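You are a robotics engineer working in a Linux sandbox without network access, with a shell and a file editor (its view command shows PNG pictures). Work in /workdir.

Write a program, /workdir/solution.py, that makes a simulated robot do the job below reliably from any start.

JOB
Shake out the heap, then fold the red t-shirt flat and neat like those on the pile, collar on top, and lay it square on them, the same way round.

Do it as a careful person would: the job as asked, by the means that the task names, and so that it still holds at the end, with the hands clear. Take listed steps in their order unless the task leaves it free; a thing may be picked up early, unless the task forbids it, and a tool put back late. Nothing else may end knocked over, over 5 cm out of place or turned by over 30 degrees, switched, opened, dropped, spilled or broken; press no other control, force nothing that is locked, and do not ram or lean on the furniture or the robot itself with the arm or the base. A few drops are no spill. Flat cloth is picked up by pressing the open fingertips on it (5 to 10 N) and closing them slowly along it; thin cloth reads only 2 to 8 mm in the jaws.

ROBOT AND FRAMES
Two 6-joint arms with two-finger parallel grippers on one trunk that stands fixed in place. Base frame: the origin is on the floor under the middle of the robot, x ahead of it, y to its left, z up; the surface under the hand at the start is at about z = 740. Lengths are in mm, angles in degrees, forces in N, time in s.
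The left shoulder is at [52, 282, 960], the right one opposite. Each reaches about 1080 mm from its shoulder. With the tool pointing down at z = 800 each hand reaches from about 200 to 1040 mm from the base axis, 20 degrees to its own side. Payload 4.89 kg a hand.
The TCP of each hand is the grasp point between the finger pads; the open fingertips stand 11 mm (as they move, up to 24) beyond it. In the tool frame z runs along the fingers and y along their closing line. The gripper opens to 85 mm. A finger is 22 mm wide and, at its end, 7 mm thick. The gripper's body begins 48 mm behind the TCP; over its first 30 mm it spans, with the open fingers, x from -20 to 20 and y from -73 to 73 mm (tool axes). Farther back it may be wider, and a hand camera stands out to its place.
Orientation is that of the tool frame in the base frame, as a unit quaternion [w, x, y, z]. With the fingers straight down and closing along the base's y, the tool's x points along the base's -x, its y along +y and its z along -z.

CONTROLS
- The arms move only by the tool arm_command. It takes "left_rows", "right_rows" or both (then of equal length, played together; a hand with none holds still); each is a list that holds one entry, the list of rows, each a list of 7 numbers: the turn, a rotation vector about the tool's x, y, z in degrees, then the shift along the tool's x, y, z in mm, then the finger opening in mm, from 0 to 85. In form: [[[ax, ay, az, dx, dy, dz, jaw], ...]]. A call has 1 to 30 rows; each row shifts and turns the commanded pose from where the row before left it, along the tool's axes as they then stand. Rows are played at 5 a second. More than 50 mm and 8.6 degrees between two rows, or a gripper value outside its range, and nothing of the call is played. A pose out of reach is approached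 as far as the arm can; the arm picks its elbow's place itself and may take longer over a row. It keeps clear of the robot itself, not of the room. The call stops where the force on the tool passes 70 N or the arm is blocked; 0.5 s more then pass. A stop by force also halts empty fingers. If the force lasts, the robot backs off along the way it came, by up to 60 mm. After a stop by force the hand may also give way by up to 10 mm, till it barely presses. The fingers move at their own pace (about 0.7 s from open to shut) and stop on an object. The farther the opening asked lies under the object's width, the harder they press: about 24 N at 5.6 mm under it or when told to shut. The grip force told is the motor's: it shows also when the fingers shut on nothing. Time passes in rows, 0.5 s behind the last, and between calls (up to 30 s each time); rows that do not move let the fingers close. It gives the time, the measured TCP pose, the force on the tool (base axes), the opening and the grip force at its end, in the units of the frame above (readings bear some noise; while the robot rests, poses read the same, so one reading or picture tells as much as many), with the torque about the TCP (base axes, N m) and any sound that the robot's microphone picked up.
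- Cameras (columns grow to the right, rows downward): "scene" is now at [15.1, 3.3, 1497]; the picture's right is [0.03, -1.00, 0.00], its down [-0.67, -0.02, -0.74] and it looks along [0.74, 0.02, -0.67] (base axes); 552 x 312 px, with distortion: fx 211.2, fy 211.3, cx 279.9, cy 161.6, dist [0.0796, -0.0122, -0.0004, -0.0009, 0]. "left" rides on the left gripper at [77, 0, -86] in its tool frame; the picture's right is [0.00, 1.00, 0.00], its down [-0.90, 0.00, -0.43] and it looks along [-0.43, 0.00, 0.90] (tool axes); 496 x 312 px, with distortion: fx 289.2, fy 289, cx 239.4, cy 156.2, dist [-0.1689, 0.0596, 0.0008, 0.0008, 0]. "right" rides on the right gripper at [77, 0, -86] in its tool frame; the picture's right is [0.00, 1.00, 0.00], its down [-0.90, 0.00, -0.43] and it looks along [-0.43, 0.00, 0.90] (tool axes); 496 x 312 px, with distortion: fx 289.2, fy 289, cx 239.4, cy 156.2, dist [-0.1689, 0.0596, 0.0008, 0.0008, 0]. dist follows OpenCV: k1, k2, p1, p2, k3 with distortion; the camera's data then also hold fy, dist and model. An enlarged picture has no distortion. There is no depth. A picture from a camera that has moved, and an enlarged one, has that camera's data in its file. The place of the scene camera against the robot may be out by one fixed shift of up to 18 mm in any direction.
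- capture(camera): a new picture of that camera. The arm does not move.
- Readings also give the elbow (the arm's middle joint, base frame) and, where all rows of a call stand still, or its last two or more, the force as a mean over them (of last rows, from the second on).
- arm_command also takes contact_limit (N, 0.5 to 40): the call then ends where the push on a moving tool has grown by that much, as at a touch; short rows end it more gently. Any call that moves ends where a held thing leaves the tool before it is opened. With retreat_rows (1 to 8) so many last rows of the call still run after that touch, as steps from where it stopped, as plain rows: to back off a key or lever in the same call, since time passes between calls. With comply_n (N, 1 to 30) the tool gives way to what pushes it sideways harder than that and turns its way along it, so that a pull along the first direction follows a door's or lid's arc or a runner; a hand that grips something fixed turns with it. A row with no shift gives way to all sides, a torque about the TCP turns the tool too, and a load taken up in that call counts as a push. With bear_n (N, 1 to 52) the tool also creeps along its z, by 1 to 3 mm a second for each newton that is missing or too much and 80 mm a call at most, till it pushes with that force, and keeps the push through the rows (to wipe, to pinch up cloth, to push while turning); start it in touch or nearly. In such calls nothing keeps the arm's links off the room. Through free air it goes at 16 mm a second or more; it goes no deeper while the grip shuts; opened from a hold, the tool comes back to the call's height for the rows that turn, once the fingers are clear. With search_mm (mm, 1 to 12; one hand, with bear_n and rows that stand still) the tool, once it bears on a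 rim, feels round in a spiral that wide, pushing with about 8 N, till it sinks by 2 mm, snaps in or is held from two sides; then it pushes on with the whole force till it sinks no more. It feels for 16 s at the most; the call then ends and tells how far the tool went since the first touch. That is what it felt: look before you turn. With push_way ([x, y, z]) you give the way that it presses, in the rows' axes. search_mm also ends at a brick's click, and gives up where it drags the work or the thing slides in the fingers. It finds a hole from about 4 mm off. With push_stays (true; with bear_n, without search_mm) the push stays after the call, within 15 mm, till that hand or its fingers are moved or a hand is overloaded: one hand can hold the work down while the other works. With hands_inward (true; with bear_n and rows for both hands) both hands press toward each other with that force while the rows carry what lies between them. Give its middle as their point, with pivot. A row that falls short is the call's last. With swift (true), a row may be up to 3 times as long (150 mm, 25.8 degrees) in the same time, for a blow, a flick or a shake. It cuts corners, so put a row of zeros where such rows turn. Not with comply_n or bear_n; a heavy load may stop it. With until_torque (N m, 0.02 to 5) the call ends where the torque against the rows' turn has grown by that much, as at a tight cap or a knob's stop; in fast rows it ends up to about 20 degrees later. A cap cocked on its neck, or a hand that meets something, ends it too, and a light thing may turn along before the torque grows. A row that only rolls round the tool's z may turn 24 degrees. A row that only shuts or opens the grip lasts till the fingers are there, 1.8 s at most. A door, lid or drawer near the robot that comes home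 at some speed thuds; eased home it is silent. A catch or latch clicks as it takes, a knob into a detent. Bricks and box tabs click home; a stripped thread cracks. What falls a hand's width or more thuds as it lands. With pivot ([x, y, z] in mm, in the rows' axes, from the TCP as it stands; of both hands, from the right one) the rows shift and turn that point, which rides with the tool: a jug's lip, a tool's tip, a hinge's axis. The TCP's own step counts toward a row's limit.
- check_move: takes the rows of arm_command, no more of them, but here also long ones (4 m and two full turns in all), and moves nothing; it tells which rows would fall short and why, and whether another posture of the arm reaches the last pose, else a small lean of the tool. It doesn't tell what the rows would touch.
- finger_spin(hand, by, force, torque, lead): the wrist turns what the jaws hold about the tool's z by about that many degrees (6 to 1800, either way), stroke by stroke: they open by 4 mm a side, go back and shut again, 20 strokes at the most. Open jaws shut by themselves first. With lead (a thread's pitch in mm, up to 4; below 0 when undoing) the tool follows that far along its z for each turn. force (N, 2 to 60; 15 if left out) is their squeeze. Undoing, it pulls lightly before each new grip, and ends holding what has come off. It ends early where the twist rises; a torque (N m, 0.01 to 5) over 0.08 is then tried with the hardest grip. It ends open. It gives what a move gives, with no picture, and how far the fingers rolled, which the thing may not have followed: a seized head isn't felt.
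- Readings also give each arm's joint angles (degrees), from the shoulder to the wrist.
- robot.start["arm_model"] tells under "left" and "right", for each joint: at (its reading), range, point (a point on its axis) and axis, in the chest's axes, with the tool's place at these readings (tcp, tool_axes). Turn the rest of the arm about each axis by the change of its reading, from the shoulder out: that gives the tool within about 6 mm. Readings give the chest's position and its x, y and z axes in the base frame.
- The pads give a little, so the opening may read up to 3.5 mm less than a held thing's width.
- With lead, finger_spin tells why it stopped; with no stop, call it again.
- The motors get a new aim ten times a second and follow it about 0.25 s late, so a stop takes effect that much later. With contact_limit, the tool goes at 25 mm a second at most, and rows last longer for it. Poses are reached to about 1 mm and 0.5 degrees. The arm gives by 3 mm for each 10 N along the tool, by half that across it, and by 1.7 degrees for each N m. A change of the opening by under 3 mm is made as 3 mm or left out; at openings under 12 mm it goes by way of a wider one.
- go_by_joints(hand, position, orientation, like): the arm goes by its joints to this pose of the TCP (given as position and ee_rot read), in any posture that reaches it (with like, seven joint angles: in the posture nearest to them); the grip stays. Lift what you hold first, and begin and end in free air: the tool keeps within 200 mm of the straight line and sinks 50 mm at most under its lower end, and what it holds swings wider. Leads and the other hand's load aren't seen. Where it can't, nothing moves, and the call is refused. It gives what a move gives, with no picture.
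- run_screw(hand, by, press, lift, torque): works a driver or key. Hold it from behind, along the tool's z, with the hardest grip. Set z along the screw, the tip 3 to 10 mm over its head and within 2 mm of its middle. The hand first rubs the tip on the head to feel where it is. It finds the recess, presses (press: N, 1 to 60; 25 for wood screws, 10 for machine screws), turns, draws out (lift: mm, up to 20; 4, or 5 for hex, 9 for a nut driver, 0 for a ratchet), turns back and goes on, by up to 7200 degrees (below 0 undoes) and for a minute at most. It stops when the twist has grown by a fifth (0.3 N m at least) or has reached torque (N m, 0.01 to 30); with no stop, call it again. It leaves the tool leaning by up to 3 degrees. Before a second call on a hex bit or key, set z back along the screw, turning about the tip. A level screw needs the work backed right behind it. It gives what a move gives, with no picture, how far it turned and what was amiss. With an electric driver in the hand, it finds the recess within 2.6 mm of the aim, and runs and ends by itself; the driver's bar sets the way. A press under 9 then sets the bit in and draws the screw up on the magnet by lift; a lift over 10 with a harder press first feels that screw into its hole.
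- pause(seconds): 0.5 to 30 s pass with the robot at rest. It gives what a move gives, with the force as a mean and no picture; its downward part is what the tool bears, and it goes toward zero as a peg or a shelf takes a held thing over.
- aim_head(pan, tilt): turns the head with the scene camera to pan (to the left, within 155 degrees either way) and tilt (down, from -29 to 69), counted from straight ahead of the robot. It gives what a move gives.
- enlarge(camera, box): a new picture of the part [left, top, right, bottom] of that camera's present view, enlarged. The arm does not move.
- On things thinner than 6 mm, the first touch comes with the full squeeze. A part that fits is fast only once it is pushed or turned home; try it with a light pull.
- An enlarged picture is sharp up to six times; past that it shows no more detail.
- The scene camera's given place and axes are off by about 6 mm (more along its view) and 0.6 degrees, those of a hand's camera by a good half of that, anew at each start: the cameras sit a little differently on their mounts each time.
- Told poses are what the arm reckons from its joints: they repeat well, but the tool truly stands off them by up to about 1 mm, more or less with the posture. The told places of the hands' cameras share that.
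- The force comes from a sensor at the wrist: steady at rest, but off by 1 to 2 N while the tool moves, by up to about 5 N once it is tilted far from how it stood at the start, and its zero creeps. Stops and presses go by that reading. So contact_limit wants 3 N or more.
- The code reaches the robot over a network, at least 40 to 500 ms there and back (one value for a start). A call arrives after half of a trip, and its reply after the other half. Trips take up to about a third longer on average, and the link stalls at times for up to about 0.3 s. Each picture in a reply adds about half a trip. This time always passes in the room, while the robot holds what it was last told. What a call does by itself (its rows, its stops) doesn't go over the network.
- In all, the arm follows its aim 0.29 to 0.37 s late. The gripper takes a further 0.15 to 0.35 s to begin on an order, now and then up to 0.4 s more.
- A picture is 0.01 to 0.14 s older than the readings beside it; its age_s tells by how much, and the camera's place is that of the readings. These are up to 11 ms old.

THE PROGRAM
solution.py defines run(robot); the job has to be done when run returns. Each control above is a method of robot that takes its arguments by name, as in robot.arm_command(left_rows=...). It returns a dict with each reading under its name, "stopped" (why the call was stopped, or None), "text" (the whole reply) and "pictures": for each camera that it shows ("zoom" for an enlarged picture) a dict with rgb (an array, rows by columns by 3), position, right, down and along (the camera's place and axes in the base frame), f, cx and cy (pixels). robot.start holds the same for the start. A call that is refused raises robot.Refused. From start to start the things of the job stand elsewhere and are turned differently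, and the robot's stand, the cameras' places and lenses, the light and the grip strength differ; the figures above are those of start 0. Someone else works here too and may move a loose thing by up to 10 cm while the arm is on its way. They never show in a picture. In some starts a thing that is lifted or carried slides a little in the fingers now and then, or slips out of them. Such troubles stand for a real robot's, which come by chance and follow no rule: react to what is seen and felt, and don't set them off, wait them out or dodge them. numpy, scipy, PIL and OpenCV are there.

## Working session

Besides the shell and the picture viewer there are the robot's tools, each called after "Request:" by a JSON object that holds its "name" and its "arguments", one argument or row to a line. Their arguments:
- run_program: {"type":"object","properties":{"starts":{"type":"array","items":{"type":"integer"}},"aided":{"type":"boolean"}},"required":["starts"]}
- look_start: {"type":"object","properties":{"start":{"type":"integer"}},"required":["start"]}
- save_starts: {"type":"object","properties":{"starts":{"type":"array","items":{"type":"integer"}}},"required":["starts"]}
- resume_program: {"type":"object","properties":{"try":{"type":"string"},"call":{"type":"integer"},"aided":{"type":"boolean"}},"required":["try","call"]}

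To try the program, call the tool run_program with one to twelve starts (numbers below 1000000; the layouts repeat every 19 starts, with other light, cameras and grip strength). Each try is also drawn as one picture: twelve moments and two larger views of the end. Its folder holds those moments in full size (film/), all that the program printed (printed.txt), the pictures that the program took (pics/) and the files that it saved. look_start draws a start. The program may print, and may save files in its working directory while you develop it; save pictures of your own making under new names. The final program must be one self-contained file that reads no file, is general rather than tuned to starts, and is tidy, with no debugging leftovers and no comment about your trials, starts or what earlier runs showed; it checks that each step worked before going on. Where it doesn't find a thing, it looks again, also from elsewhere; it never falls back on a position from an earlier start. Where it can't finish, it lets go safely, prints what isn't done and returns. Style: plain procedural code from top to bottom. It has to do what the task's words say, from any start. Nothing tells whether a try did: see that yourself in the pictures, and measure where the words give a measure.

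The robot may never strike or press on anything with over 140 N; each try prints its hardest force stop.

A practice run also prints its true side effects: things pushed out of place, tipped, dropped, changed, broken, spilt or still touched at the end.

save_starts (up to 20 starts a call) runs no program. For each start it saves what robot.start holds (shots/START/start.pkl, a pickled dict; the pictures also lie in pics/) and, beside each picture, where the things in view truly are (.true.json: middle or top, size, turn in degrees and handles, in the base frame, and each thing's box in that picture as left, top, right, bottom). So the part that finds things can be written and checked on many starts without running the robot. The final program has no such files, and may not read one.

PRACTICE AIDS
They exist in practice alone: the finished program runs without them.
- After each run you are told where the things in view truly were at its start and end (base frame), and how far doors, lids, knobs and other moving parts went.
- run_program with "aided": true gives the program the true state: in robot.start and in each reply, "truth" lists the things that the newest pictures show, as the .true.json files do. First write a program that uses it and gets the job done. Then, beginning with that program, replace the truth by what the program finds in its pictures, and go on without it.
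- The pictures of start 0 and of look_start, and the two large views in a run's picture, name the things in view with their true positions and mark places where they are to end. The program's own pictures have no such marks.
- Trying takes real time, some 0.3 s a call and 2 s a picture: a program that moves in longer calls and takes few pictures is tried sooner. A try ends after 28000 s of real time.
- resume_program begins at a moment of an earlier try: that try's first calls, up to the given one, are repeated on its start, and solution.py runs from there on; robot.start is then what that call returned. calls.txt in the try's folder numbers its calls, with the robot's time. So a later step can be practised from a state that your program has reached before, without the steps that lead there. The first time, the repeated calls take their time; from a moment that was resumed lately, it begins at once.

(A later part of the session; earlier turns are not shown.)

```bash
cd /workdir && cat src/b_vision.py
```

```text
# ---------------------------------------------------------------- seeing

CELL = 2.0
PILE_TOP = 44.0
PACKET = 20.0
PACKET_TOP = 66.0
TABLE_GRID = np.stack(np.meshgrid(np.arange(-60, 620, CELL), np.arange(-1150, 60, CELL), indexing="ij"), -1)


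def take_picture(camera, box=None):
    if box is None:
        reply = ask("capture", camera=camera)
    else:
        reply = ask("enlarge", camera=camera, box=[int(side) for side in box])
    picture = dict(reply["pictures"][camera if box is None else "zoom"])
    picture["position"] = picture["position"] - world["corner"]
    seen(reply, picture)  #D
    return picture


def project(picture, places, z):
    offset = np.concatenate([places, np.full(np.shape(places)[:-1] + (1,), z)], -1) - picture["position"]
    depth = np.maximum(offset @ picture["along"], 1e-3)
    x, y = offset @ picture["right"] / depth, offset @ picture["down"] / depth
    k1, k2, p1, p2, _ = picture.get("dist", np.zeros(5))
    square = np.minimum(x * x + y * y, 2.0)
    gain = 1 + k1 * square + k2 * square ** 2
    x, y = (x * gain + 2 * p1 * x * y + p2 * (square + 2 * x * x),
            y * gain + 2 * p2 * x * y + p1 * (square + 2 * y * y))
    return np.stack([picture["f"] * x + picture["cx"], picture.get("fy", picture["f"]) * y + picture["cy"]], -1)


def top_view(picture, grid, z=3.0):
    """The logarithm of the colour at each place of the grid; black where the picture doesn't reach."""
    pixels = project(picture, grid, z).clip(-9, 9999).astype(np.float32)
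    colour = cv2.GaussianBlur(picture["rgb"].astype(np.float32), (0, 0), 0.7)
    return np.log(cv2.remap(colour, pixels[..., 0], pixels[..., 1], cv2.INTER_LINEAR) + 6)


def patch(middle, heading, along, across, cell=CELL):
    """A grid round the middle; its first index runs along the heading, its second to the left."""
    a, b = np.meshgrid(np.arange(-along, along + 0.1, cell), np.arange(-across, across + 0.1, cell), indexing="ij")
    return middle + a[..., None] * unit(heading) + b[..., None] * unit(heading + 90)


def largest(mask):
    mask = cv2.morphologyEx(mask.astype(np.uint8), cv2.MORPH_OPEN, np.ones((3, 3), np.uint8))
    outlines = cv2.findContours(mask, cv2.RETR_EXTERNAL, cv2.CHAIN_APPROX_NONE)[0]
    filled = np.zeros_like(mask)
    if outlines:
        cv2.drawContours(filled, [max(outlines, key=cv2.contourArea)], 0, 1, -1)
    return filled > 0


def red(view):
    """Splits red from the rest at a level that follows the picture's colour cast."""
    redness = view[..., 0] - view[..., 1]
    values = redness[(view[..., 0] > 4.2) & (redness > -0.1)]
    level = 0.52
    for _ in range(3):
        if min((values > level).sum(), (values < level).sum()) > 50:
            level = max(0.4, (np.median(values[values > level]) + np.median(values[values < level])) / 2)
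    return (redness > level) & (view[..., 0] > 3.4)


def blue(view):
    return (view[..., 2] - view[..., 0] > 0.3) & (view[..., 2] > 4.0)


def outline_of(mask, grid=TABLE_GRID):
    if mask.sum() < 1000:
        raise Setback("the shirt isn't where it was expected")
    outline = max(cv2.findContours(mask.astype(np.uint8), cv2.RETR_EXTERNAL, cv2.CHAIN_APPROX_NONE)[0], key=len)
    return grid[outline[:, 0, 1], outline[:, 0, 0]]


def table_corner(picture):
    """Where the warm, bright top ends toward the robot and to the left, or None."""
    xs, ys = np.arange(150, 620, CELL), np.arange(-450, 330, CELL)
    view = top_view(picture, np.stack(np.meshgrid(xs, ys, indexing="ij"), -1), 0.0)
    warmth = np.where(view[..., 0] > 2, view[..., 0] - view[..., 2] + 0.3 * view.mean(-1).clip(4.5, None), np.nan)
    rise = np.nan_to_num(cv2.filter2D(warmth, -1, np.array([[-1.0]] * 5 + [[0.0]] + [[1.0]] * 5) / 5))
    fall = np.nan_to_num(cv2.filter2D(warmth, -1, np.array([[1.0] * 5 + [0.0] + [-1.0] * 5]) / 5))
    fronts = np.median(rise[:150, 60:140], 1)
    near = fronts.argmax()
    sides = np.median(fall[near + 10:near + 80, 100:], 0)
    if min(fronts.max(), sides.max()) < 0.1:
        return None
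    return np.array([xs[near], ys[sides.argmax() + 100], TABLE_HEIGHT])


def find_table():
    world.update(corner=TABLE_HEIGHT * UP, boxes=[])
    move({"left": dict(at=[400, max(pose_of("left")[1], 250)]),
          "right": dict(at=[380, min(pose_of("right")[1], -120)])}, step=70)
    for y in (-120, -240, -20):
        move({"right": dict(at=[350, y, 500], yaw=0, lean=[-8, 0], jaw=85)}, step=70)
        corner = table_corner(take_picture("right"))
        if corner is not None:
            chest = (np.array([-200, -520, 0]) - corner, np.array([120, 520, 950]) - corner, 0)
            world.update(corner=corner, boxes=ROOM + [chest])
            log("corner", corner)  #D
            return
    raise Setback("the table's edges weren't found")


def left_aside():
    return dict(at=[430 - world["corner"][0], min(330 - world["corner"][1], 120), 230], lean=[0, 0], jaw=85)


def look_at_table(y=-235):
    """Takes the hands out of the way and gives the picture and the shirt's shape on TABLE_GRID."""
    left, right = pose_of("left"), pose_of("right")
    legs = [{"left": left_aside(), "right": dict(at=[150, y, 500], yaw=0, lean=[-12, 0], jaw=85)}]
    if min(left[2], right[2]) < 150 or right[0] > 200:
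        legs.insert(0, {"left": dict(at=[min(left[0], 250), min(left[1] + 80, 120), max(left[2], 170)]),
                        "right": dict(at=[min(right[0], 180), right[1], max(right[2], 220)], yaw=right[3] * 0.6)})
    move(*legs, step=85)
    picture = take_picture("right")
    return picture, largest(red(top_view(picture, TABLE_GRID)))


def find_shirt():
    for y in (-235, -620, -900):
        picture, shirt = look_at_table(y)
        if shirt.sum() > 1000 and abs(TABLE_GRID[shirt][:, 1].mean() - y) < 270:
            return picture, shirt
    raise Setback("the red shirt isn't seen on the table")


def rectangle_of(outline, heading):
    """Middle, heading, length and width of a folded shirt that lies about along this heading."""
    frame = dict(middle=outline.mean(0), heading=heading)
    for _ in range(3):
        along, side = into(frame, outline)
        edges = [(np.abs(along) < 70) & (side * sign > 40) for sign in (1, -1)]
        if min(edge.sum() for edge in edges) < 20:
            raise Setback("a folded shirt isn't of the right shape")
        lines = [np.polyfit(along[edge], side[edge], 1) for edge in edges]
        slope, shift = np.mean(lines, 0)
        frame = dict(middle=out_of(frame, (along.max() + along.min()) / 2, shift), length=np.ptp(along),
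                     heading=wrap(frame["heading"] + np.degrees(np.arctan(slope))), width=lines[0][1] - lines[1][1])
    return frame


def survey(colour, place, z):
    """Picture and outline of a folded shirt from above; two looks from opposite sides cancel the camera's error."""
    for _ in range(3):
        middles = []
        for yaw in sorted((90, -90), key=lambda yaw: abs(yaw - pose_of("right")[3])):
            move(right_to(place + 60 * unit(yaw), z + 215, yaw=yaw, lean=-25 * unit(yaw), jaw=85), step=85)
            picture, grid = take_picture("right"), patch(place, 0, 220, 200)
            shape = largest(colour(top_view(picture, grid, z)))
            outline = outline_of(shape, grid)
            middles.append(grid[shape].mean(0))
        aimed, place, error = place, np.mean(middles, 0), (middles[1] - middles[0]) / 2
        log("  survey error", error, "off", place - aimed)  #D
        if length(error) < 14 and length(place - aimed) < 35:
            picture["position"][:2] -= error
            return picture, outline - error
    raise Setback("two looks at a folded shirt don't agree")


def find_pile():
    """Looks along the table for the pile and gives the place of its top shirt."""
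    for y in (-680, -880, -480):
        move(right_to([130, y], 400, yaw=0, lean=[-8, 0], jaw=85), step=85)
        top = largest(blue(top_view(take_picture("right"), TABLE_GRID, PILE_TOP)))
        if top.sum() > 5000:
            return TABLE_GRID[top].mean(0)
    raise Setback("the pile wasn't found")


def measure_pile(place):
    """The frame of the pile's top shirt; the notch of its collar gives the way round."""
    outline = survey(blue, place, PILE_TOP)[1]
    _, sides, angle = cv2.minAreaRect(outline.astype(np.float32))
    pile = rectangle_of(outline, angle + 90 * (sides[1] > sides[0]))
    along, side = into(pile, outline)
    notches = [(along * end).max() - np.median((along * end)[(np.abs(side) < 18) & (along * end > 0)]) for end in (1, -1)]
    log("  notches", np.round(notches, 1))  #D
    return dict(pile, heading=wrap(pile["heading"] + 180 * (notches[1] > notches[0])))
```

```bash
cd /workdir && cat src/c_unfold.py
```

```text
# ---------------------------------------------------------------- taking and letting go

def spot(at, across=0.0, slack=90, jaw=40.0, height=5.0, closing=2, settling=3):
    """Where to pinch, the way along which the jaws close, and by how much that way may differ."""
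    return dict(at=np.asarray(at, float), across=across, slack=slack, jaw=jaw, height=height,
                closing=closing, settling=settling)


def pinch_pose(hand, where, other=None):
    """The most upright pose in reach that has both fingertips on the cloth, and how awkward it is."""
    turn, flip, lean = (a.ravel() for a in np.meshgrid(
        np.arange(-where["slack"], where["slack"] + 1, 15), (-90, 90), np.arange(-36, 37, 6)))
    yaw = wrap(where["across"] + turn + flip)
    sunk = np.interp(where["jaw"], [20, 40, 60, 85], [0, 2, 5.6, 13])
    poses = np.zeros((len(yaw), 7))
    poses[:, :2] = where["at"] + (unit(yaw) * sunk * np.sin(np.radians(lean))).T
    poses[:, 2] = where["height"] + 11 * np.abs(np.sin(np.radians(lean))) - sunk * np.cos(np.radians(lean))
    poses[:, 3], poses[:, 4:6], poses[:, 6] = yaw, (unit(yaw) * lean).T, where["jaw"]
    bad = trouble(hand, poses, other) + 0.3 * trouble(hand, poses + [0, 0, 80, 0, 0, 0, 0])
    cost = bad + (lean / 20) ** 2 + ((yaw + 40 * SIDE[hand]) / 70) ** 2 + (turn / (where["slack"] + 1)) ** 4
    return poses[cost.argmin()], cost.min()


def shift_between(before, now, where):
    """How far the cloth round this place lies, in the new picture, from where the old one showed it."""
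    old = red(top_view(before, patch(where["at"], 0, 90, 90), where["height"]))[23:-23, 23:-23]
    view = top_view(now, patch(where["at"], 0, 74, 74), where["height"])
    new = red(view)
    clear = new | blue(view) | (view[..., 0] > 4.4)
    wrong = (cv2.matchTemplate(np.float32(new), np.float32(~old), cv2.TM_CCORR)
             + cv2.matchTemplate(np.float32(clear & ~new), np.float32(old), cv2.TM_CCORR)) / old.size
    shifts = patch(np.zeros(2), 0, 30, 30)
    best = np.unravel_index((wrong + 0.02 * (length(shifts) / 15) ** 2).argmin(), wrong.shape)
    log("  shift", shifts[best], round(float(wrong[best]), 3))  #D
    if wrong[best] > 0.2 or length(shifts[best]) > 27:
        raise Setback("the shirt has moved")
    return shifts[best]


def pinch(picture, spots):
    """Goes over the spots, looks again from there, presses the open fingertips on and closes them."""
    poses = {}
    for hand in sorted(spots, reverse=True):
        poses[hand] = pinch_pose(hand, spots[hand], poses.get("right"))[0]
    lowered, over = {}, {}
    for hand, pose in poses.items():
        now = pose_of(hand)
        lowered[hand] = dict(at=[min(now[0], 190), (now[1] + pose[1]) / 2, min(now[2], 240)], yaw=(now[3] + pose[3]) / 2)
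        over[hand] = dict(at=pose[:3] + 80 * UP, yaw=pose[3], lean=pose[4:6], jaw=85)
    move(lowered, over, step=85)
    tag("hover")  #D
    for hand, where in spots.items():
        poses[hand][:2] += shift_between(picture, take_picture(hand), where)
    move({hand: dict(at=pose[:3] + 25 * UP, lean=pose[4:6], jaw=pose[6]) for hand, pose in poses.items()},
         {hand: dict(at=pose[:3]) for hand, pose in poses.items()})
    settling, closing = (max(where[rows] for where in spots.values()) for rows in ("settling", "closing"))
    move(dict(each(spots), rows=settling), dict(each(spots, jaw=0), rows=closing), bear_n=7)
    tell("pinched")  #D
    check_hold(spots)


def check_hold(hands):
    for hand in hands:
        if gap(hand) < 0.7:
            raise Setback("the %s hand holds no cloth" % hand)


def let_go(ways, jaw=40):
    """Opens the hands and draws each off the cloth along its way, then back along its fingers."""
    tell("laid")  #D
    move(each(ways, jaw=jaw), {hand: dict(by=[*(22 * way), 14]) for hand, way in ways.items()},
         {hand: dict(by=orientation(pose_of(hand))[0].apply(-70 * UP), jaw=70) for hand in ways})


def attempt(*legs):
    try:
        move(*legs)
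    except Setback as setback:
        log("  attempt", setback)  #D
        return False
    return True


def recover():
    """Lowers whatever is still held onto the table, lets go and lifts the hands off it."""
    poses = {hand: pose_of(hand) for hand in HANDS}
    holding = [hand for hand in HANDS if poses[hand][6] < 10 and gap(hand) > 0.7]
    if any(poses[hand][2] > 100 for hand in holding):
        shift = np.clip([200, -250] - np.mean([poses[hand][:2] for hand in holding], 0), -600, 600)
        attempt(each(holding, by=shift), {hand: dict(at=[*(poses[hand][:2] + shift), 40], lean=[0, 0]) for hand in holding})
    for hand in HANDS:
        if poses[hand][6] < 80:
            attempt({hand: dict(jaw=60)})
        if pose_of(hand)[2] < 120:
            attempt({hand: dict(by=[0, 20 * SIDE[hand], 100])})


# ---------------------------------------------------------------- shaking out

# The shirt's upper edge: distances from its middle, and depths below the collar's points.
NECKLINE = ([0, 18, 40, 47, 56, 90], [8, 7, 0, 0, 8, 21])


def near_pile(points):
    along, side = into(world["pile"], points)
    return (np.abs(along) < 145) & (np.abs(side) < 125)


def tip_spot(shirt, tip):
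    """A spot a little inside a tip of the outline, with room for both fingertips on the cloth."""
    points = TABLE_GRID[shirt]
    inward = points[length(points - tip) < 50].mean(0) - tip
    room = CELL * cv2.distanceTransform(shirt.astype(np.uint8), cv2.DIST_L2, 5)[shirt]
    away = length(points - tip - 20 * inward / length(inward))
    at = np.clip(points[(away + 10 * (14 - room).clip(0)).argmin()], [14, -1100], [560, -14])
    return spot(at, height=PACKET_TOP, settling=20) if near_pile(at) else spot(at)


def bounce(hands):
    move(each(hands, by=[0, 0, 60]), each(hands, by=[0, 0, -95]), each(hands, by=[0, 0, 95]),
         each(hands, by=[0, 0, -60]), dict(each(hands), rows=1), step=140)
    check_hold(hands)


def draw_out(picture, shirt, way):
    """The right hand takes the tip that points this way, shakes the shirt and draws it out across the table."""
    if near_pile(TABLE_GRID[shirt]).mean() > 0.5:
        shirt = largest(red(top_view(picture, TABLE_GRID, PACKET_TOP)))
    outline = outline_of(shirt)
    pinch(picture, {"right": tip_spot(shirt, outline[(outline @ unit(way)).argmax()])})
    x, y = pose_of("right")[:2]
    move({"right": dict(by=[0, 0, 40]), "step": 48}, {"right": dict(at=[min(x, 210), y, 190], yaw=20, lean=[0, 0])},
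         right_to([150, min(y, -300)], 500), right_to([150, -300], 540), step=70)
    bounce(["right"])
    tell("hung")  #D
    move({"right": dict(at=[70, -460, 510])}, dict(each(["right"]), rows=2), {"right": dict(at=[280, -55, 15], lean=[0, 0])})
    check_hold(["right"])
    let_go({"right": unit(60)})


def hang_and_lay(drop, finish, heading, widest, ease):
    """Hangs the shirt between the hands, shakes it and lays it down toward the robot; the hands end round finish."""
    line = (pose_of("left") - pose_of("right"))[:2]
    yaws = {hand: np.clip(pose_of(hand)[3] + heading + 90 - bearing(line), -125, 125) for hand in HANDS}

    def abreast(middle, z, span, lean=0):
        return {hand: dict(at=[*(middle + SIDE[hand] * span / 2 * unit(heading + 90)), z], yaw=yaws[hand],
                           lean=lean * unit(heading)) for hand in HANDS}

    span, middle = min(length(line), widest) - 10, np.array([160.0, finish[1]])
    move(dict(each(HANDS, by=[0, 0, 45]), step=48), abreast(middle, 200, span, 15), abreast(middle, drop + 55, span, 25), step=70)
    check_hold(HANDS)
    tell("up")  #D
    move(dict(abreast(middle, drop + 55, widest + 10, 25), step=6), contact_limit=3.5)
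    tell("taut")  #D
    span = length((pose_of("left") - pose_of("right"))[:2]) - 10
    lean = 25 + (drop - 250) / 3
    move(abreast(middle, drop + 55, span, 25))
    bounce(HANDS)
    tell("shaken")  #D
    move(abreast(middle + [130, 15], drop + 25, span, 0.8 * lean), abreast(finish + (drop + 12) * unit(heading), drop + 25, span, lean),
         dict(each(HANDS), rows=3), abreast(finish + (drop - 130) * unit(heading), drop - 120, span, lean - 10),
         abreast(finish + 70 * unit(heading), 65, span, 30), dict(abreast(finish, 16, span - ease, 25), step=30))
    check_hold(HANDS)
    let_go({hand: unit(heading + 180) for hand in HANDS})


def hang_by_tips(picture, shirt, tips):
    tips = sorted(tips, key=lambda tip: -tip[1])
    pinch(picture, {hand: tip_spot(shirt, tip) for hand, tip in zip(HANDS, tips)})
    hang_and_lay(315, np.array([75.0, -250.0]), 0, 460, 40)


def find_hem(outline):
    """The end of the outline that is straight, with parallel sides a body's width apart, or None."""
    best, least = None, 24
    for heading in range(-180, 180, 3):
        along, side = outline @ unit(heading), outline @ unit(heading + 90)
        depth = along.max() - along
        bands = [side[np.abs(depth - middle) < 12] for middle in range(36, 150, 22)]
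        if min(map(len, bands)) < 2:
            continue
        left, right = np.array([band.max() for band in bands]), np.array([band.min() for band in bands])
        if not 250 < left[0] - right[0] < 340:
            continue
        hem = np.array([depth[np.abs(side - middle) < 8].min() for middle in np.linspace(left[0] - 28, right[0] + 28, 9)])
        fault = hem.mean() + left.std() + right.std()
        if fault < least:
            corners = [(along.max() - hem[k]) * unit(heading) + edge[0] * unit(heading + 90) for k, edge in ((0, left), (-1, right))]
            best, least = dict(heading=heading, corners=corners, length=np.ptp(along), width=left[0] - right[0], fault=fault), fault
    return best


def hang_by_hem(picture, hem):
    corners = sorted(hem["corners"], key=lambda corner: -corner[1])
    spots = {}
    for hand, corner, other in zip(HANDS, corners, corners[::-1]):
        inward = 16 * (other - corner) / length(other - corner) - 13 * unit(hem["heading"])
        spots[hand] = spot(corner + inward, hem["heading"], slack=0, jaw=30, closing=1)
    pinch(picture, spots)
    hang_and_lay(425, np.array([72.0, -264.0]), 10, 305, 0)


def find_collar(outline, heading):
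    """The middle between the collar's points, and how badly neck and shoulders fit their shape there."""
    along, side = outline @ unit(heading), outline @ unit(heading + 90)
    columns = np.arange(side.min(), side.max(), CELL)
    top = np.where(np.abs(side - columns[:, None]) <= CELL, along, along.min()).max(1)
    offsets = np.arange(-72, 73, 4)
    levels = np.interp(columns[:, None] + offsets, columns, top) + np.interp(np.abs(offsets), *NECKLINE)
    slopes, heights = np.polyfit(offsets, levels.T, 1)
    misfits = np.abs(levels - heights[:, None] - slopes[:, None] * offsets).mean(1)
    best = (misfits + 8 * np.abs(slopes) + 0.1 * (along.max() - heights)).argmin()
    return heights[best] * unit(heading) + columns[best] * unit(heading + 90), misfits[best]


def spread_frame(outline, hem):
    """The frame at the collar of a shirt that lies spread out with its hem toward the robot, or None."""
    if not hem or abs(hem["heading"]) < 145:
        return None
    collar, misfit = find_collar(outline, hem["heading"] + 180)
    way = collar - np.mean(hem["corners"], 0)
    frame = dict(middle=collar, heading=bearing(way))
    along, side = into(frame, outline)
    shoulders = min((side * sign)[along > -90].max() for sign in (1, -1))
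    skew = abs(wrap(frame["heading"] - hem["heading"] - 180))
    log("  spread", collar, "misfit %.1f length %.0f skew %.1f shoulders %.0f width %.0f" % (misfit, length(way), skew, shoulders, hem["width"]))  #D
    return frame if misfit < 3.5 and 412 < length(way) < 470 and skew < 8 and shoulders > 115 else None


def front_seam(picture, frame, z):
    """How far aside the deep arc of the collar's front seam lies, or None where only the back shows."""
    u, v = project(picture, out_of(frame, -40, 0), z)
    half = 100 * picture["f"] / length(picture["position"] - [*frame["middle"], z])
    box = np.clip([u - half, v - half * 0.7, u + half, v + half * 0.7], 0, np.tile(picture["rgb"].shape[1::-1], 2) - 1)
    tag("zoom")  #D
    shade = top_view(take_picture("right", box), patch(frame["middle"], frame["heading"], 100, 80, 1.0), z).mean(-1)
    pickle.dump((frame, z, shade), open("shade%d.pkl" % DEV["n"], "wb"))  #D
    dark = cv2.GaussianBlur(shade, (0, 0), 3.0) - cv2.GaussianBlur(shade, (0, 0), 0.9)
    offsets = np.arange(-30, 31, 2)
    depth, aside, bend = (a.reshape(-1, 1) for a in np.meshgrid(
        np.arange(42, 92), np.arange(-40, 41, 2), np.arange(0.006, 0.025, 0.003)))
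    scores = dark[np.rint(100 - depth + bend * offsets ** 2).astype(int), 80 + aside + offsets].clip(-0.04, 0.04).mean(1)
    log("  seam", round(float(scores.max()), 3), "depth", depth[scores.argmax(), 0], "aside", aside[scores.argmax(), 0])  #D
    return aside[scores.argmax(), 0] if scores.max() > 0.021 else None


def lies_face_up(picture, hem):
    top = np.mean(hem["corners"], 0) - (hem["length"] - 5) * unit(hem["heading"])
    return front_seam(picture, dict(middle=top, heading=hem["heading"] + 180), 3) is not None


def shake_out():
    """Regrips the shirt from tip to tip until it lies flat on its front, collar away from the robot."""
    done = []
    for _ in range(26):
        try:
            tag("over")  #D
            picture, shirt = find_shirt()
            outline = outline_of(shirt)
            hem = find_hem(outline)
            frame = spread_frame(outline, hem)
            apart = length(outline[::3, None] - outline[::3])
            ends = outline[::3][list(np.unravel_index(apart.argmax(), apart.shape))]
            tell("look"); log("last", done[-1:], "area", shirt.sum() * 4, "long", apart.max().round(), "hem", hem and (hem["heading"], round(hem["length"]), round(hem["width"]), round(hem["fault"], 1)))  #D
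            hem_near = bool(hem) and abs(hem["heading"]) > 145
            face_up = hem_near and hem["length"] > 400 and lies_face_up(picture, hem)
            if frame and not face_up:
                return picture, outline, frame
            stuck = done[-2:] == ["failed"] * 2 or done[-3:] == ["hem"] * 3 or done[-5:] == ["tips"] * 5
            long_enough = apart.max() > (340 if done[-1:] == ["drawn"] else 405) and abs(ends[0, 1] - ends[1, 1]) > 220
            if face_up:
                # The sleeve on the right goes over to the left, which turns the shirt over.
                draw_out(picture, shirt, hem["heading"] + 102)
                done.append("drawn")
            elif stuck or outline[:, 1].min() < -560:
                draw_out(picture, shirt, -150 + 100 * done[-3:].count("failed"))
                done.append("drawn")
            elif hem_near or hem and abs(hem["heading"]) < 60:
                hang_by_hem(picture, hem)
                done.append("hem")
            elif done[-1:] == ["tips"]:
                far, *held = outline[(outline @ unit(np.array([0, 120, -120]))).argmax(0)]
                hang_by_tips(picture, shirt, [far, max(held, key=lambda end: length(end - far))])
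                done.append("tips")
            elif long_enough:
                hang_by_tips(picture, shirt, ends)
                done.append("tips")
            else:
                draw_out(picture, shirt, -150 + 100 * done[-3:].count("failed"))
                done.append("drawn")
        except Setback as setback:
            log("SETBACK", setback)  #D
            done.append("failed")
            recover()
    raise Setback("the shirt couldn't be laid out flat")
```

```bash
cd /workdir && cat src/d_fold.py
```

```text
# ---------------------------------------------------------------- folding

def fold_over(shifts, lean):
    """Carries what each hand holds in an arc, by its shift, and lets go there."""
    starts = {hand: pose_of(hand) for hand in shifts}
    legs = []
    for angle in np.radians((40, 75, 110, 145, 180)):
        leg, part = {}, (1 - np.cos(angle)) / 2
        for hand, shift in shifts.items():
            height = 6 + 12 * part + 0.4 * length(shift) * np.sin(angle)
            leg[hand] = dict(at=[*(starts[hand][:2] + part * shift), height],
                             lean=starts[hand][4:6] * (1 - part) - lean * part * shift / length(shift))
        legs.append(leg)
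    move(*legs, step=35)
    check_hold(shifts)
    let_go({hand: shift / length(shift) for hand, shift in shifts.items()}, 30)


def try_pinch(picture, spots):
    try:
        pinch(picture, spots)
    except Setback as setback:
        log("SETBACK", setback)  #D
        recover()
        return False
    return True


def look_again(frame):
    """Picture and outline of the partly folded shirt, and its frame as the collar now lies."""
    picture, shirt = look_at_table()
    outline = outline_of(shirt)
    collar, misfit = find_collar(outline, frame["heading"])
    log("  collar moved", collar - frame["middle"], round(misfit, 1))  #D
    if length(collar - frame["middle"]) > 40:
        raise Setback("the shirt has moved")
    if misfit > 2.2:
        return picture, outline, frame
    return picture, outline, dict(middle=collar, heading=bearing(collar - out_of(frame, -430, 0)))


def fold_sides(picture, outline, frame, width):
    """Folds the hem's corners and then the sleeves onto the back, until a strip of this width is left."""
    for part, sign in (("hem", -1), ("hem", 1), ("sleeve", -1), ("sleeve", 1)):
        for tries in range(4):
            along, out = into(frame, outline)
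            out = out * sign
            near = along < along.min() + 45 if part == "hem" else along > -215
            if out[near].max() < width / 2 + 33:
                break
            if tries == 3:
                raise Setback("the %s couldn't be folded in" % part)
            if part == "hem":
                v = along[np.where(out > 0, out - along, -1e9).argmax()] + 16
                u = out[np.abs(along - v - 2) < 10].max() - 8
            else:
                k = np.where(along > -170, out + 0.25 * along, -1e9).argmax()
                v, u = along[k] - 8, out[k] - 10
            while out_of(frame, v, sign * u)[1] > -20:
                u -= 2
            where = spot(out_of(frame, v, sign * u), frame["heading"] + 90, *((0, 30) if part == "hem" else (30, 36)))
            forward, mirrored = (0, width - 14 - u) if part == "hem" else (15, width - u)
            hand = min(HANDS, key=lambda hand: pinch_pose(hand, where)[1] + 2 * (hand == "left"))
            log("  fold", part, sign, hand, round(u), round(v))  #D
            if try_pinch(picture, {hand: where}):
                fold_over({hand: out_of(frame, v + forward, sign * mirrored) - where["at"]}, 20)
            tag("side")  #D
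            picture, outline, frame = look_again(frame)
    return picture, outline, frame


def edges_at(frame, outline, places):
    """How far the outline reaches to the left and to the right at these places along the frame."""
    along, side = into(frame, outline)
    bands = [side[np.abs(along - place) < 8] for place in places]
    if min(map(len, bands)) < 2:
        raise Setback("the shirt is too short")
    return np.array([[band.max(), -band.min()] for band in bands])


def look_at_packet():
    tag("half")  #D
    picture = look_at_table()[0]
    return picture, outline_of(largest(red(top_view(picture, TABLE_GRID, PACKET))))


def fold_half(picture, outline, frame):
    """Both hands lay the hem onto the shoulders; gives the picture and the outline of the packet."""
    for _ in range(3):
        edges = edges_at(frame, outline, np.arange(-45, -400, -50))
        tell("strip"); log("  edges", edges.T.round().tolist())  #D
        along, side = into(frame, outline)
        spots, shifts = {}, {}
        for hand, edge in zip(HANDS, edges[-1]):
            v = along[np.abs(side * SIDE[hand] - edge + 26) < 10].min() + 9
            spots[hand] = spot(out_of(frame, v, SIDE[hand] * (edge - 26)), frame["heading"], 0, 40, 9)
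            shifts[hand] = (-v - 20) * unit(frame["heading"])
            log("  half", hand, round(edge), round(v))  #D
        if try_pinch(picture, spots):
            fold_over(shifts, 10)
        picture, outline = look_at_packet()
        if into(frame, outline)[0].min() > -380:
            return picture, outline
    raise Setback("the shirt couldn't be folded in half")


def check_packet(outline, heading, loose):
    """The frame of the folded shirt, if it is square and of the pile's size, with so many mm to spare."""
    packet, pile = rectangle_of(outline, heading), world["pile"]
    along, side = into(packet, outline)
    sizes = np.array([packet["width"] - pile["width"], packet["length"] - pile["length"]])
    sticking_out = np.abs(side).max() - packet["width"] / 2
    corners = [length(np.c_[along + packet["length"] / 2, side - sign * packet["width"] / 2]).min() for sign in (1, -1)]
    log("  packet", packet, "sizes", sizes, "out %.0f" % sticking_out, "corners", np.round(corners))  #D
    if np.abs(sizes).max() > 25 + loose or sticking_out > 15 + loose or max(corners) > 34 + loose:
        raise Setback("the folded shirt isn't square or not of the pile's size")
    if abs(wrap(packet["heading"] - heading)) > 15:
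        raise Setback("the folded shirt lies askew")
    return packet


def fold_spot(packet, outline, aside, height=PACKET):
    """A spot on the packet's fold, this far to the left of its middle."""
    along, side = into(packet, outline)
    at = out_of(packet, along[np.abs(side - aside) < 12].min() + 6, aside)
    return spot(at, packet["heading"], slack=0, jaw=56, height=height - 2, closing=3, settling=5)


def turn_over(picture, outline, heading):
    """Both hands lift the packet by its fold and lay it face up; gives its middle and heading there."""
    for tries in range(3):
        if tries:
            picture, outline = look_at_packet()
        tell("halved")  #D
        packet = check_packet(outline, heading, 8)
        if try_pinch(picture, {hand: fold_spot(packet, outline, SIDE[hand] * (packet["width"] / 2 - 26)) for hand in HANDS}):
            break
    else:
        raise Setback("the folded shirt couldn't be picked up")
    starts = {hand: pose_of(hand) for hand in HANDS}
    middle, span = (starts["left"] + starts["right"])[:2] / 2, length((starts["left"] - starts["right"])[:2]) + 4

    def abreast(at, ahead, z, way):
        return {hand: dict(at=[*(at + ahead * unit(way) + SIDE[hand] * span / 2 * unit(way + 90)), z],
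                           yaw=starts[hand][3] + way - heading, lean=-SIDE[hand] * 12 * unit(way + 90)) for hand in HANDS}

    heading, way, end = packet["heading"], -35, np.array([290.0, -262.0])
    move(*[abreast(middle, ahead, z, heading) for ahead, z in ((10, 60), (0, 150), (-30, 240))],
         *[abreast(end, ahead, z, way) for ahead, z in ((-265, 240), (-250, 195), (-160, 160), (-80, 105), (-25, 50), (0, 20))],
         step=35)
    check_hold(HANDS)
    let_go({hand: unit(way) for hand in HANDS}, 50)
    move({"left": left_aside()}, step=85)
    return end - 92 * unit(way), way + 180


# ---------------------------------------------------------------- onto the pile

def tow_onto_pile(place, heading):
    """Tows the packet by its fold round behind the pile and onto it. It would collapse if it hung from one hand."""
    tag("pile")  #D
    world["pile"] = pile = measure_pile(world["pile"]["middle"])
    log("pile", pile)  #D
    for _ in range(3):
        tag("packet")  #D
        picture, outline = survey(red, place, PACKET)
        packet = check_packet(outline, heading, 8)
        front_seam(picture, dict(middle=out_of(packet, packet["length"] / 2, 0), heading=packet["heading"]), PACKET)  #D
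        if try_pinch(picture, {"right": fold_spot(packet, outline, 0)}):
            break
    else:
        raise Setback("the folded shirt couldn't be picked up")
    start, first, ahead = pose_of("right"), wrap(packet["heading"] + 180), unit(pile["heading"])
    low, high, lean, shift = TOW[(START + DEV["round"]) % 2]; log("  variant", high)  #D
    reach, radius = 92, 85
    trailing, pivot = start[:2] - (reach + 40) * unit(first), out_of(pile, 95, radius + shift)
    pivot[0] = min(pivot[0], 420)
    straight = bearing(pivot - trailing) + np.degrees(np.arcsin(radius / length(pivot - trailing)))

    def towing(place, way, z):
        return right_to(place + reach * unit(way), z, yaw=start[3] + way - first, lean=lean * unit(way))

    move(right_to(start[:2], 50), towing(trailing + 40 * unit(first), (first + straight) / 2, low),
         towing(trailing + 120 * unit(straight), straight, low),
         towing(pivot + radius * unit(straight + 90) - 90 * unit(straight), straight, low),
         *[towing(pivot + radius * unit(way + 90), way, high) for way in np.linspace(straight, pile["heading"] - 180, 7)], step=35)
    check_hold(["right"])
    tag("tow"); take_picture("right")  #D
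    end = 18 - packet["length"] / 2
    for last in range(40, 0, -4):
        if not trouble("right", changed(pose_of("right"), at=[*out_of(pile, end - 10, 0), 75], lean=last * ahead)[None]):
            break
    move(right_to(out_of(pile, end + 50, shift / 2), high - 25), right_to(out_of(pile, end + 15, 0), 95, lean=0.8 * last * ahead),
         right_to(out_of(pile, end, 0), 70, lean=last * ahead), step=25)
    check_hold(["right"])
    tell("laid")  #D
    move({"right": dict(jaw=55)}, {"right": dict(by=[*(-22 * ahead), 14], lean=0.85 * last * ahead)},
         {"right": dict(by=[*(-10 * ahead), 60], lean=0.4 * last * ahead)})


def pile_shift(picture, pile):
    """How far the top shirt has slid from its place, as told by the strips of it that show."""
    grid = patch(pile["middle"], pile["heading"], 170, 150)
    shown = cv2.morphologyEx(np.uint8(blue(top_view(picture, grid, PILE_TOP))), cv2.MORPH_OPEN, np.ones((2, 2), np.uint8))
    places = np.reshape(into(pile, grid[shown > 0]), (2, -1))
    beyond = [[(sign * values > size / 2 + np.arange(0, 60)[:, None]).sum(1) > 25 for sign in (1, -1)]
              for values, size in zip(places, (pile["length"], pile["width"]))]
    ahead, left = np.sum(beyond, -1) @ [1, -1]
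    return ahead * unit(pile["heading"]) + left * unit(pile["heading"] + 90)


def tug(picture, where, way, distance):
    if try_pinch(picture, {"right": where}):
        move({"right": dict(by=[0, 0, 10])}, {"right": dict(by=distance * way)}, step=15)
        move({"right": dict(jaw=where["jaw"] - 6)}, {"right": dict(by=[*(6 * way), 50])})


def square_up():
    """Tugs the shirt's ends over the pile's, then checks edges, size and collar."""
    pile = world["pile"]
    rows = np.linspace(pile["length"] / 2 - 48, 35 - pile["length"] / 2, 3)
    for tugs_left in (3, 2, 1, 0):
        tag("end")  #D
        picture, outline = survey(red, pile["middle"], PACKET_TOP)
        slid = pile_shift(picture, pile)
        aim = dict(pile, middle=pile["middle"] + slid * (0.5 if length(slid) < 26 else 1))
        edges = edges_at(aim, outline, rows) - pile["width"] / 2
        along = into(aim, outline)[0]
        ends = np.array([along.max(), -along.min()]) - pile["length"] / 2
        tell("end"); log("  on pile", edges.round().tolist(), ends.round(), "slid", slid)  #D
        aside, too_far = (edges[:, 0] - edges[:, 1]) / 2, (ends[0] - ends[1]) / 2
        row = 0 if abs(aside[0]) > abs(aside[2]) else 2
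        if not tugs_left or max(abs(aside[row]), too_far) < 9:
            break
        if too_far > abs(aside[row]):
            tug(picture, fold_spot(aim, outline, 0, PACKET_TOP), -unit(aim["heading"]), too_far)
        else:
            short = int(aside[row] > 0)
            way = (1 - 2 * short) * unit(aim["heading"] + 90)
            at = out_of(aim, rows[row], 0) + (pile["width"] / 2 + edges[row, short] - 6) * way
            tug(picture, spot(at, bearing(way), slack=0, jaw=36, height=PACKET_TOP - 4, settling=5), way, abs(aside[row]))
    packet = check_packet(outline, pile["heading"], 0)
    if max(np.abs(edges).max(), np.abs(ends).max()) + length(pile["middle"] + slid - aim["middle"]) > 25:
        raise Setback("the shirt doesn't lie square on the pile")
    seam = front_seam(picture, dict(middle=out_of(packet, packet["length"] / 2, 0), heading=packet["heading"]), PACKET_TOP)
    if seam is None or abs(seam) > 22:
        raise Setback("the collar doesn't show in the middle on top")


def run(robot):
    world.update(robot=robot, reading=robot.start, jaw={hand: 85.0 for hand in HANDS})
    for _ in range(4):
        DEV["round"] = DEV.get("round", 0) + 1  #D
        try:
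            if "pile" not in world:
                tag("table")  #D
                find_table()
                tag("pile")  #D
                world["pile"] = measure_pile(find_pile())
                log("first", world["pile"])  #D
            picture, outline, frame = fold_sides(*shake_out(), world["pile"]["width"])
            picture, outline = fold_half(picture, outline, frame)
            tow_onto_pile(*turn_over(picture, outline, frame["heading"]))
            square_up()
            log("DONE")  #D
            if DEV["round"] < FORCED: raise Setback("forced")  #D
            return
        except Setback as setback:
            problem = setback
            log("GAVE UP", setback)  #D
            recover()
            if DEV["round"] >= ROUNDS: break  #D
    print("Not done: the red shirt doesn't lie neatly folded on the pile, because %s." % problem)
```

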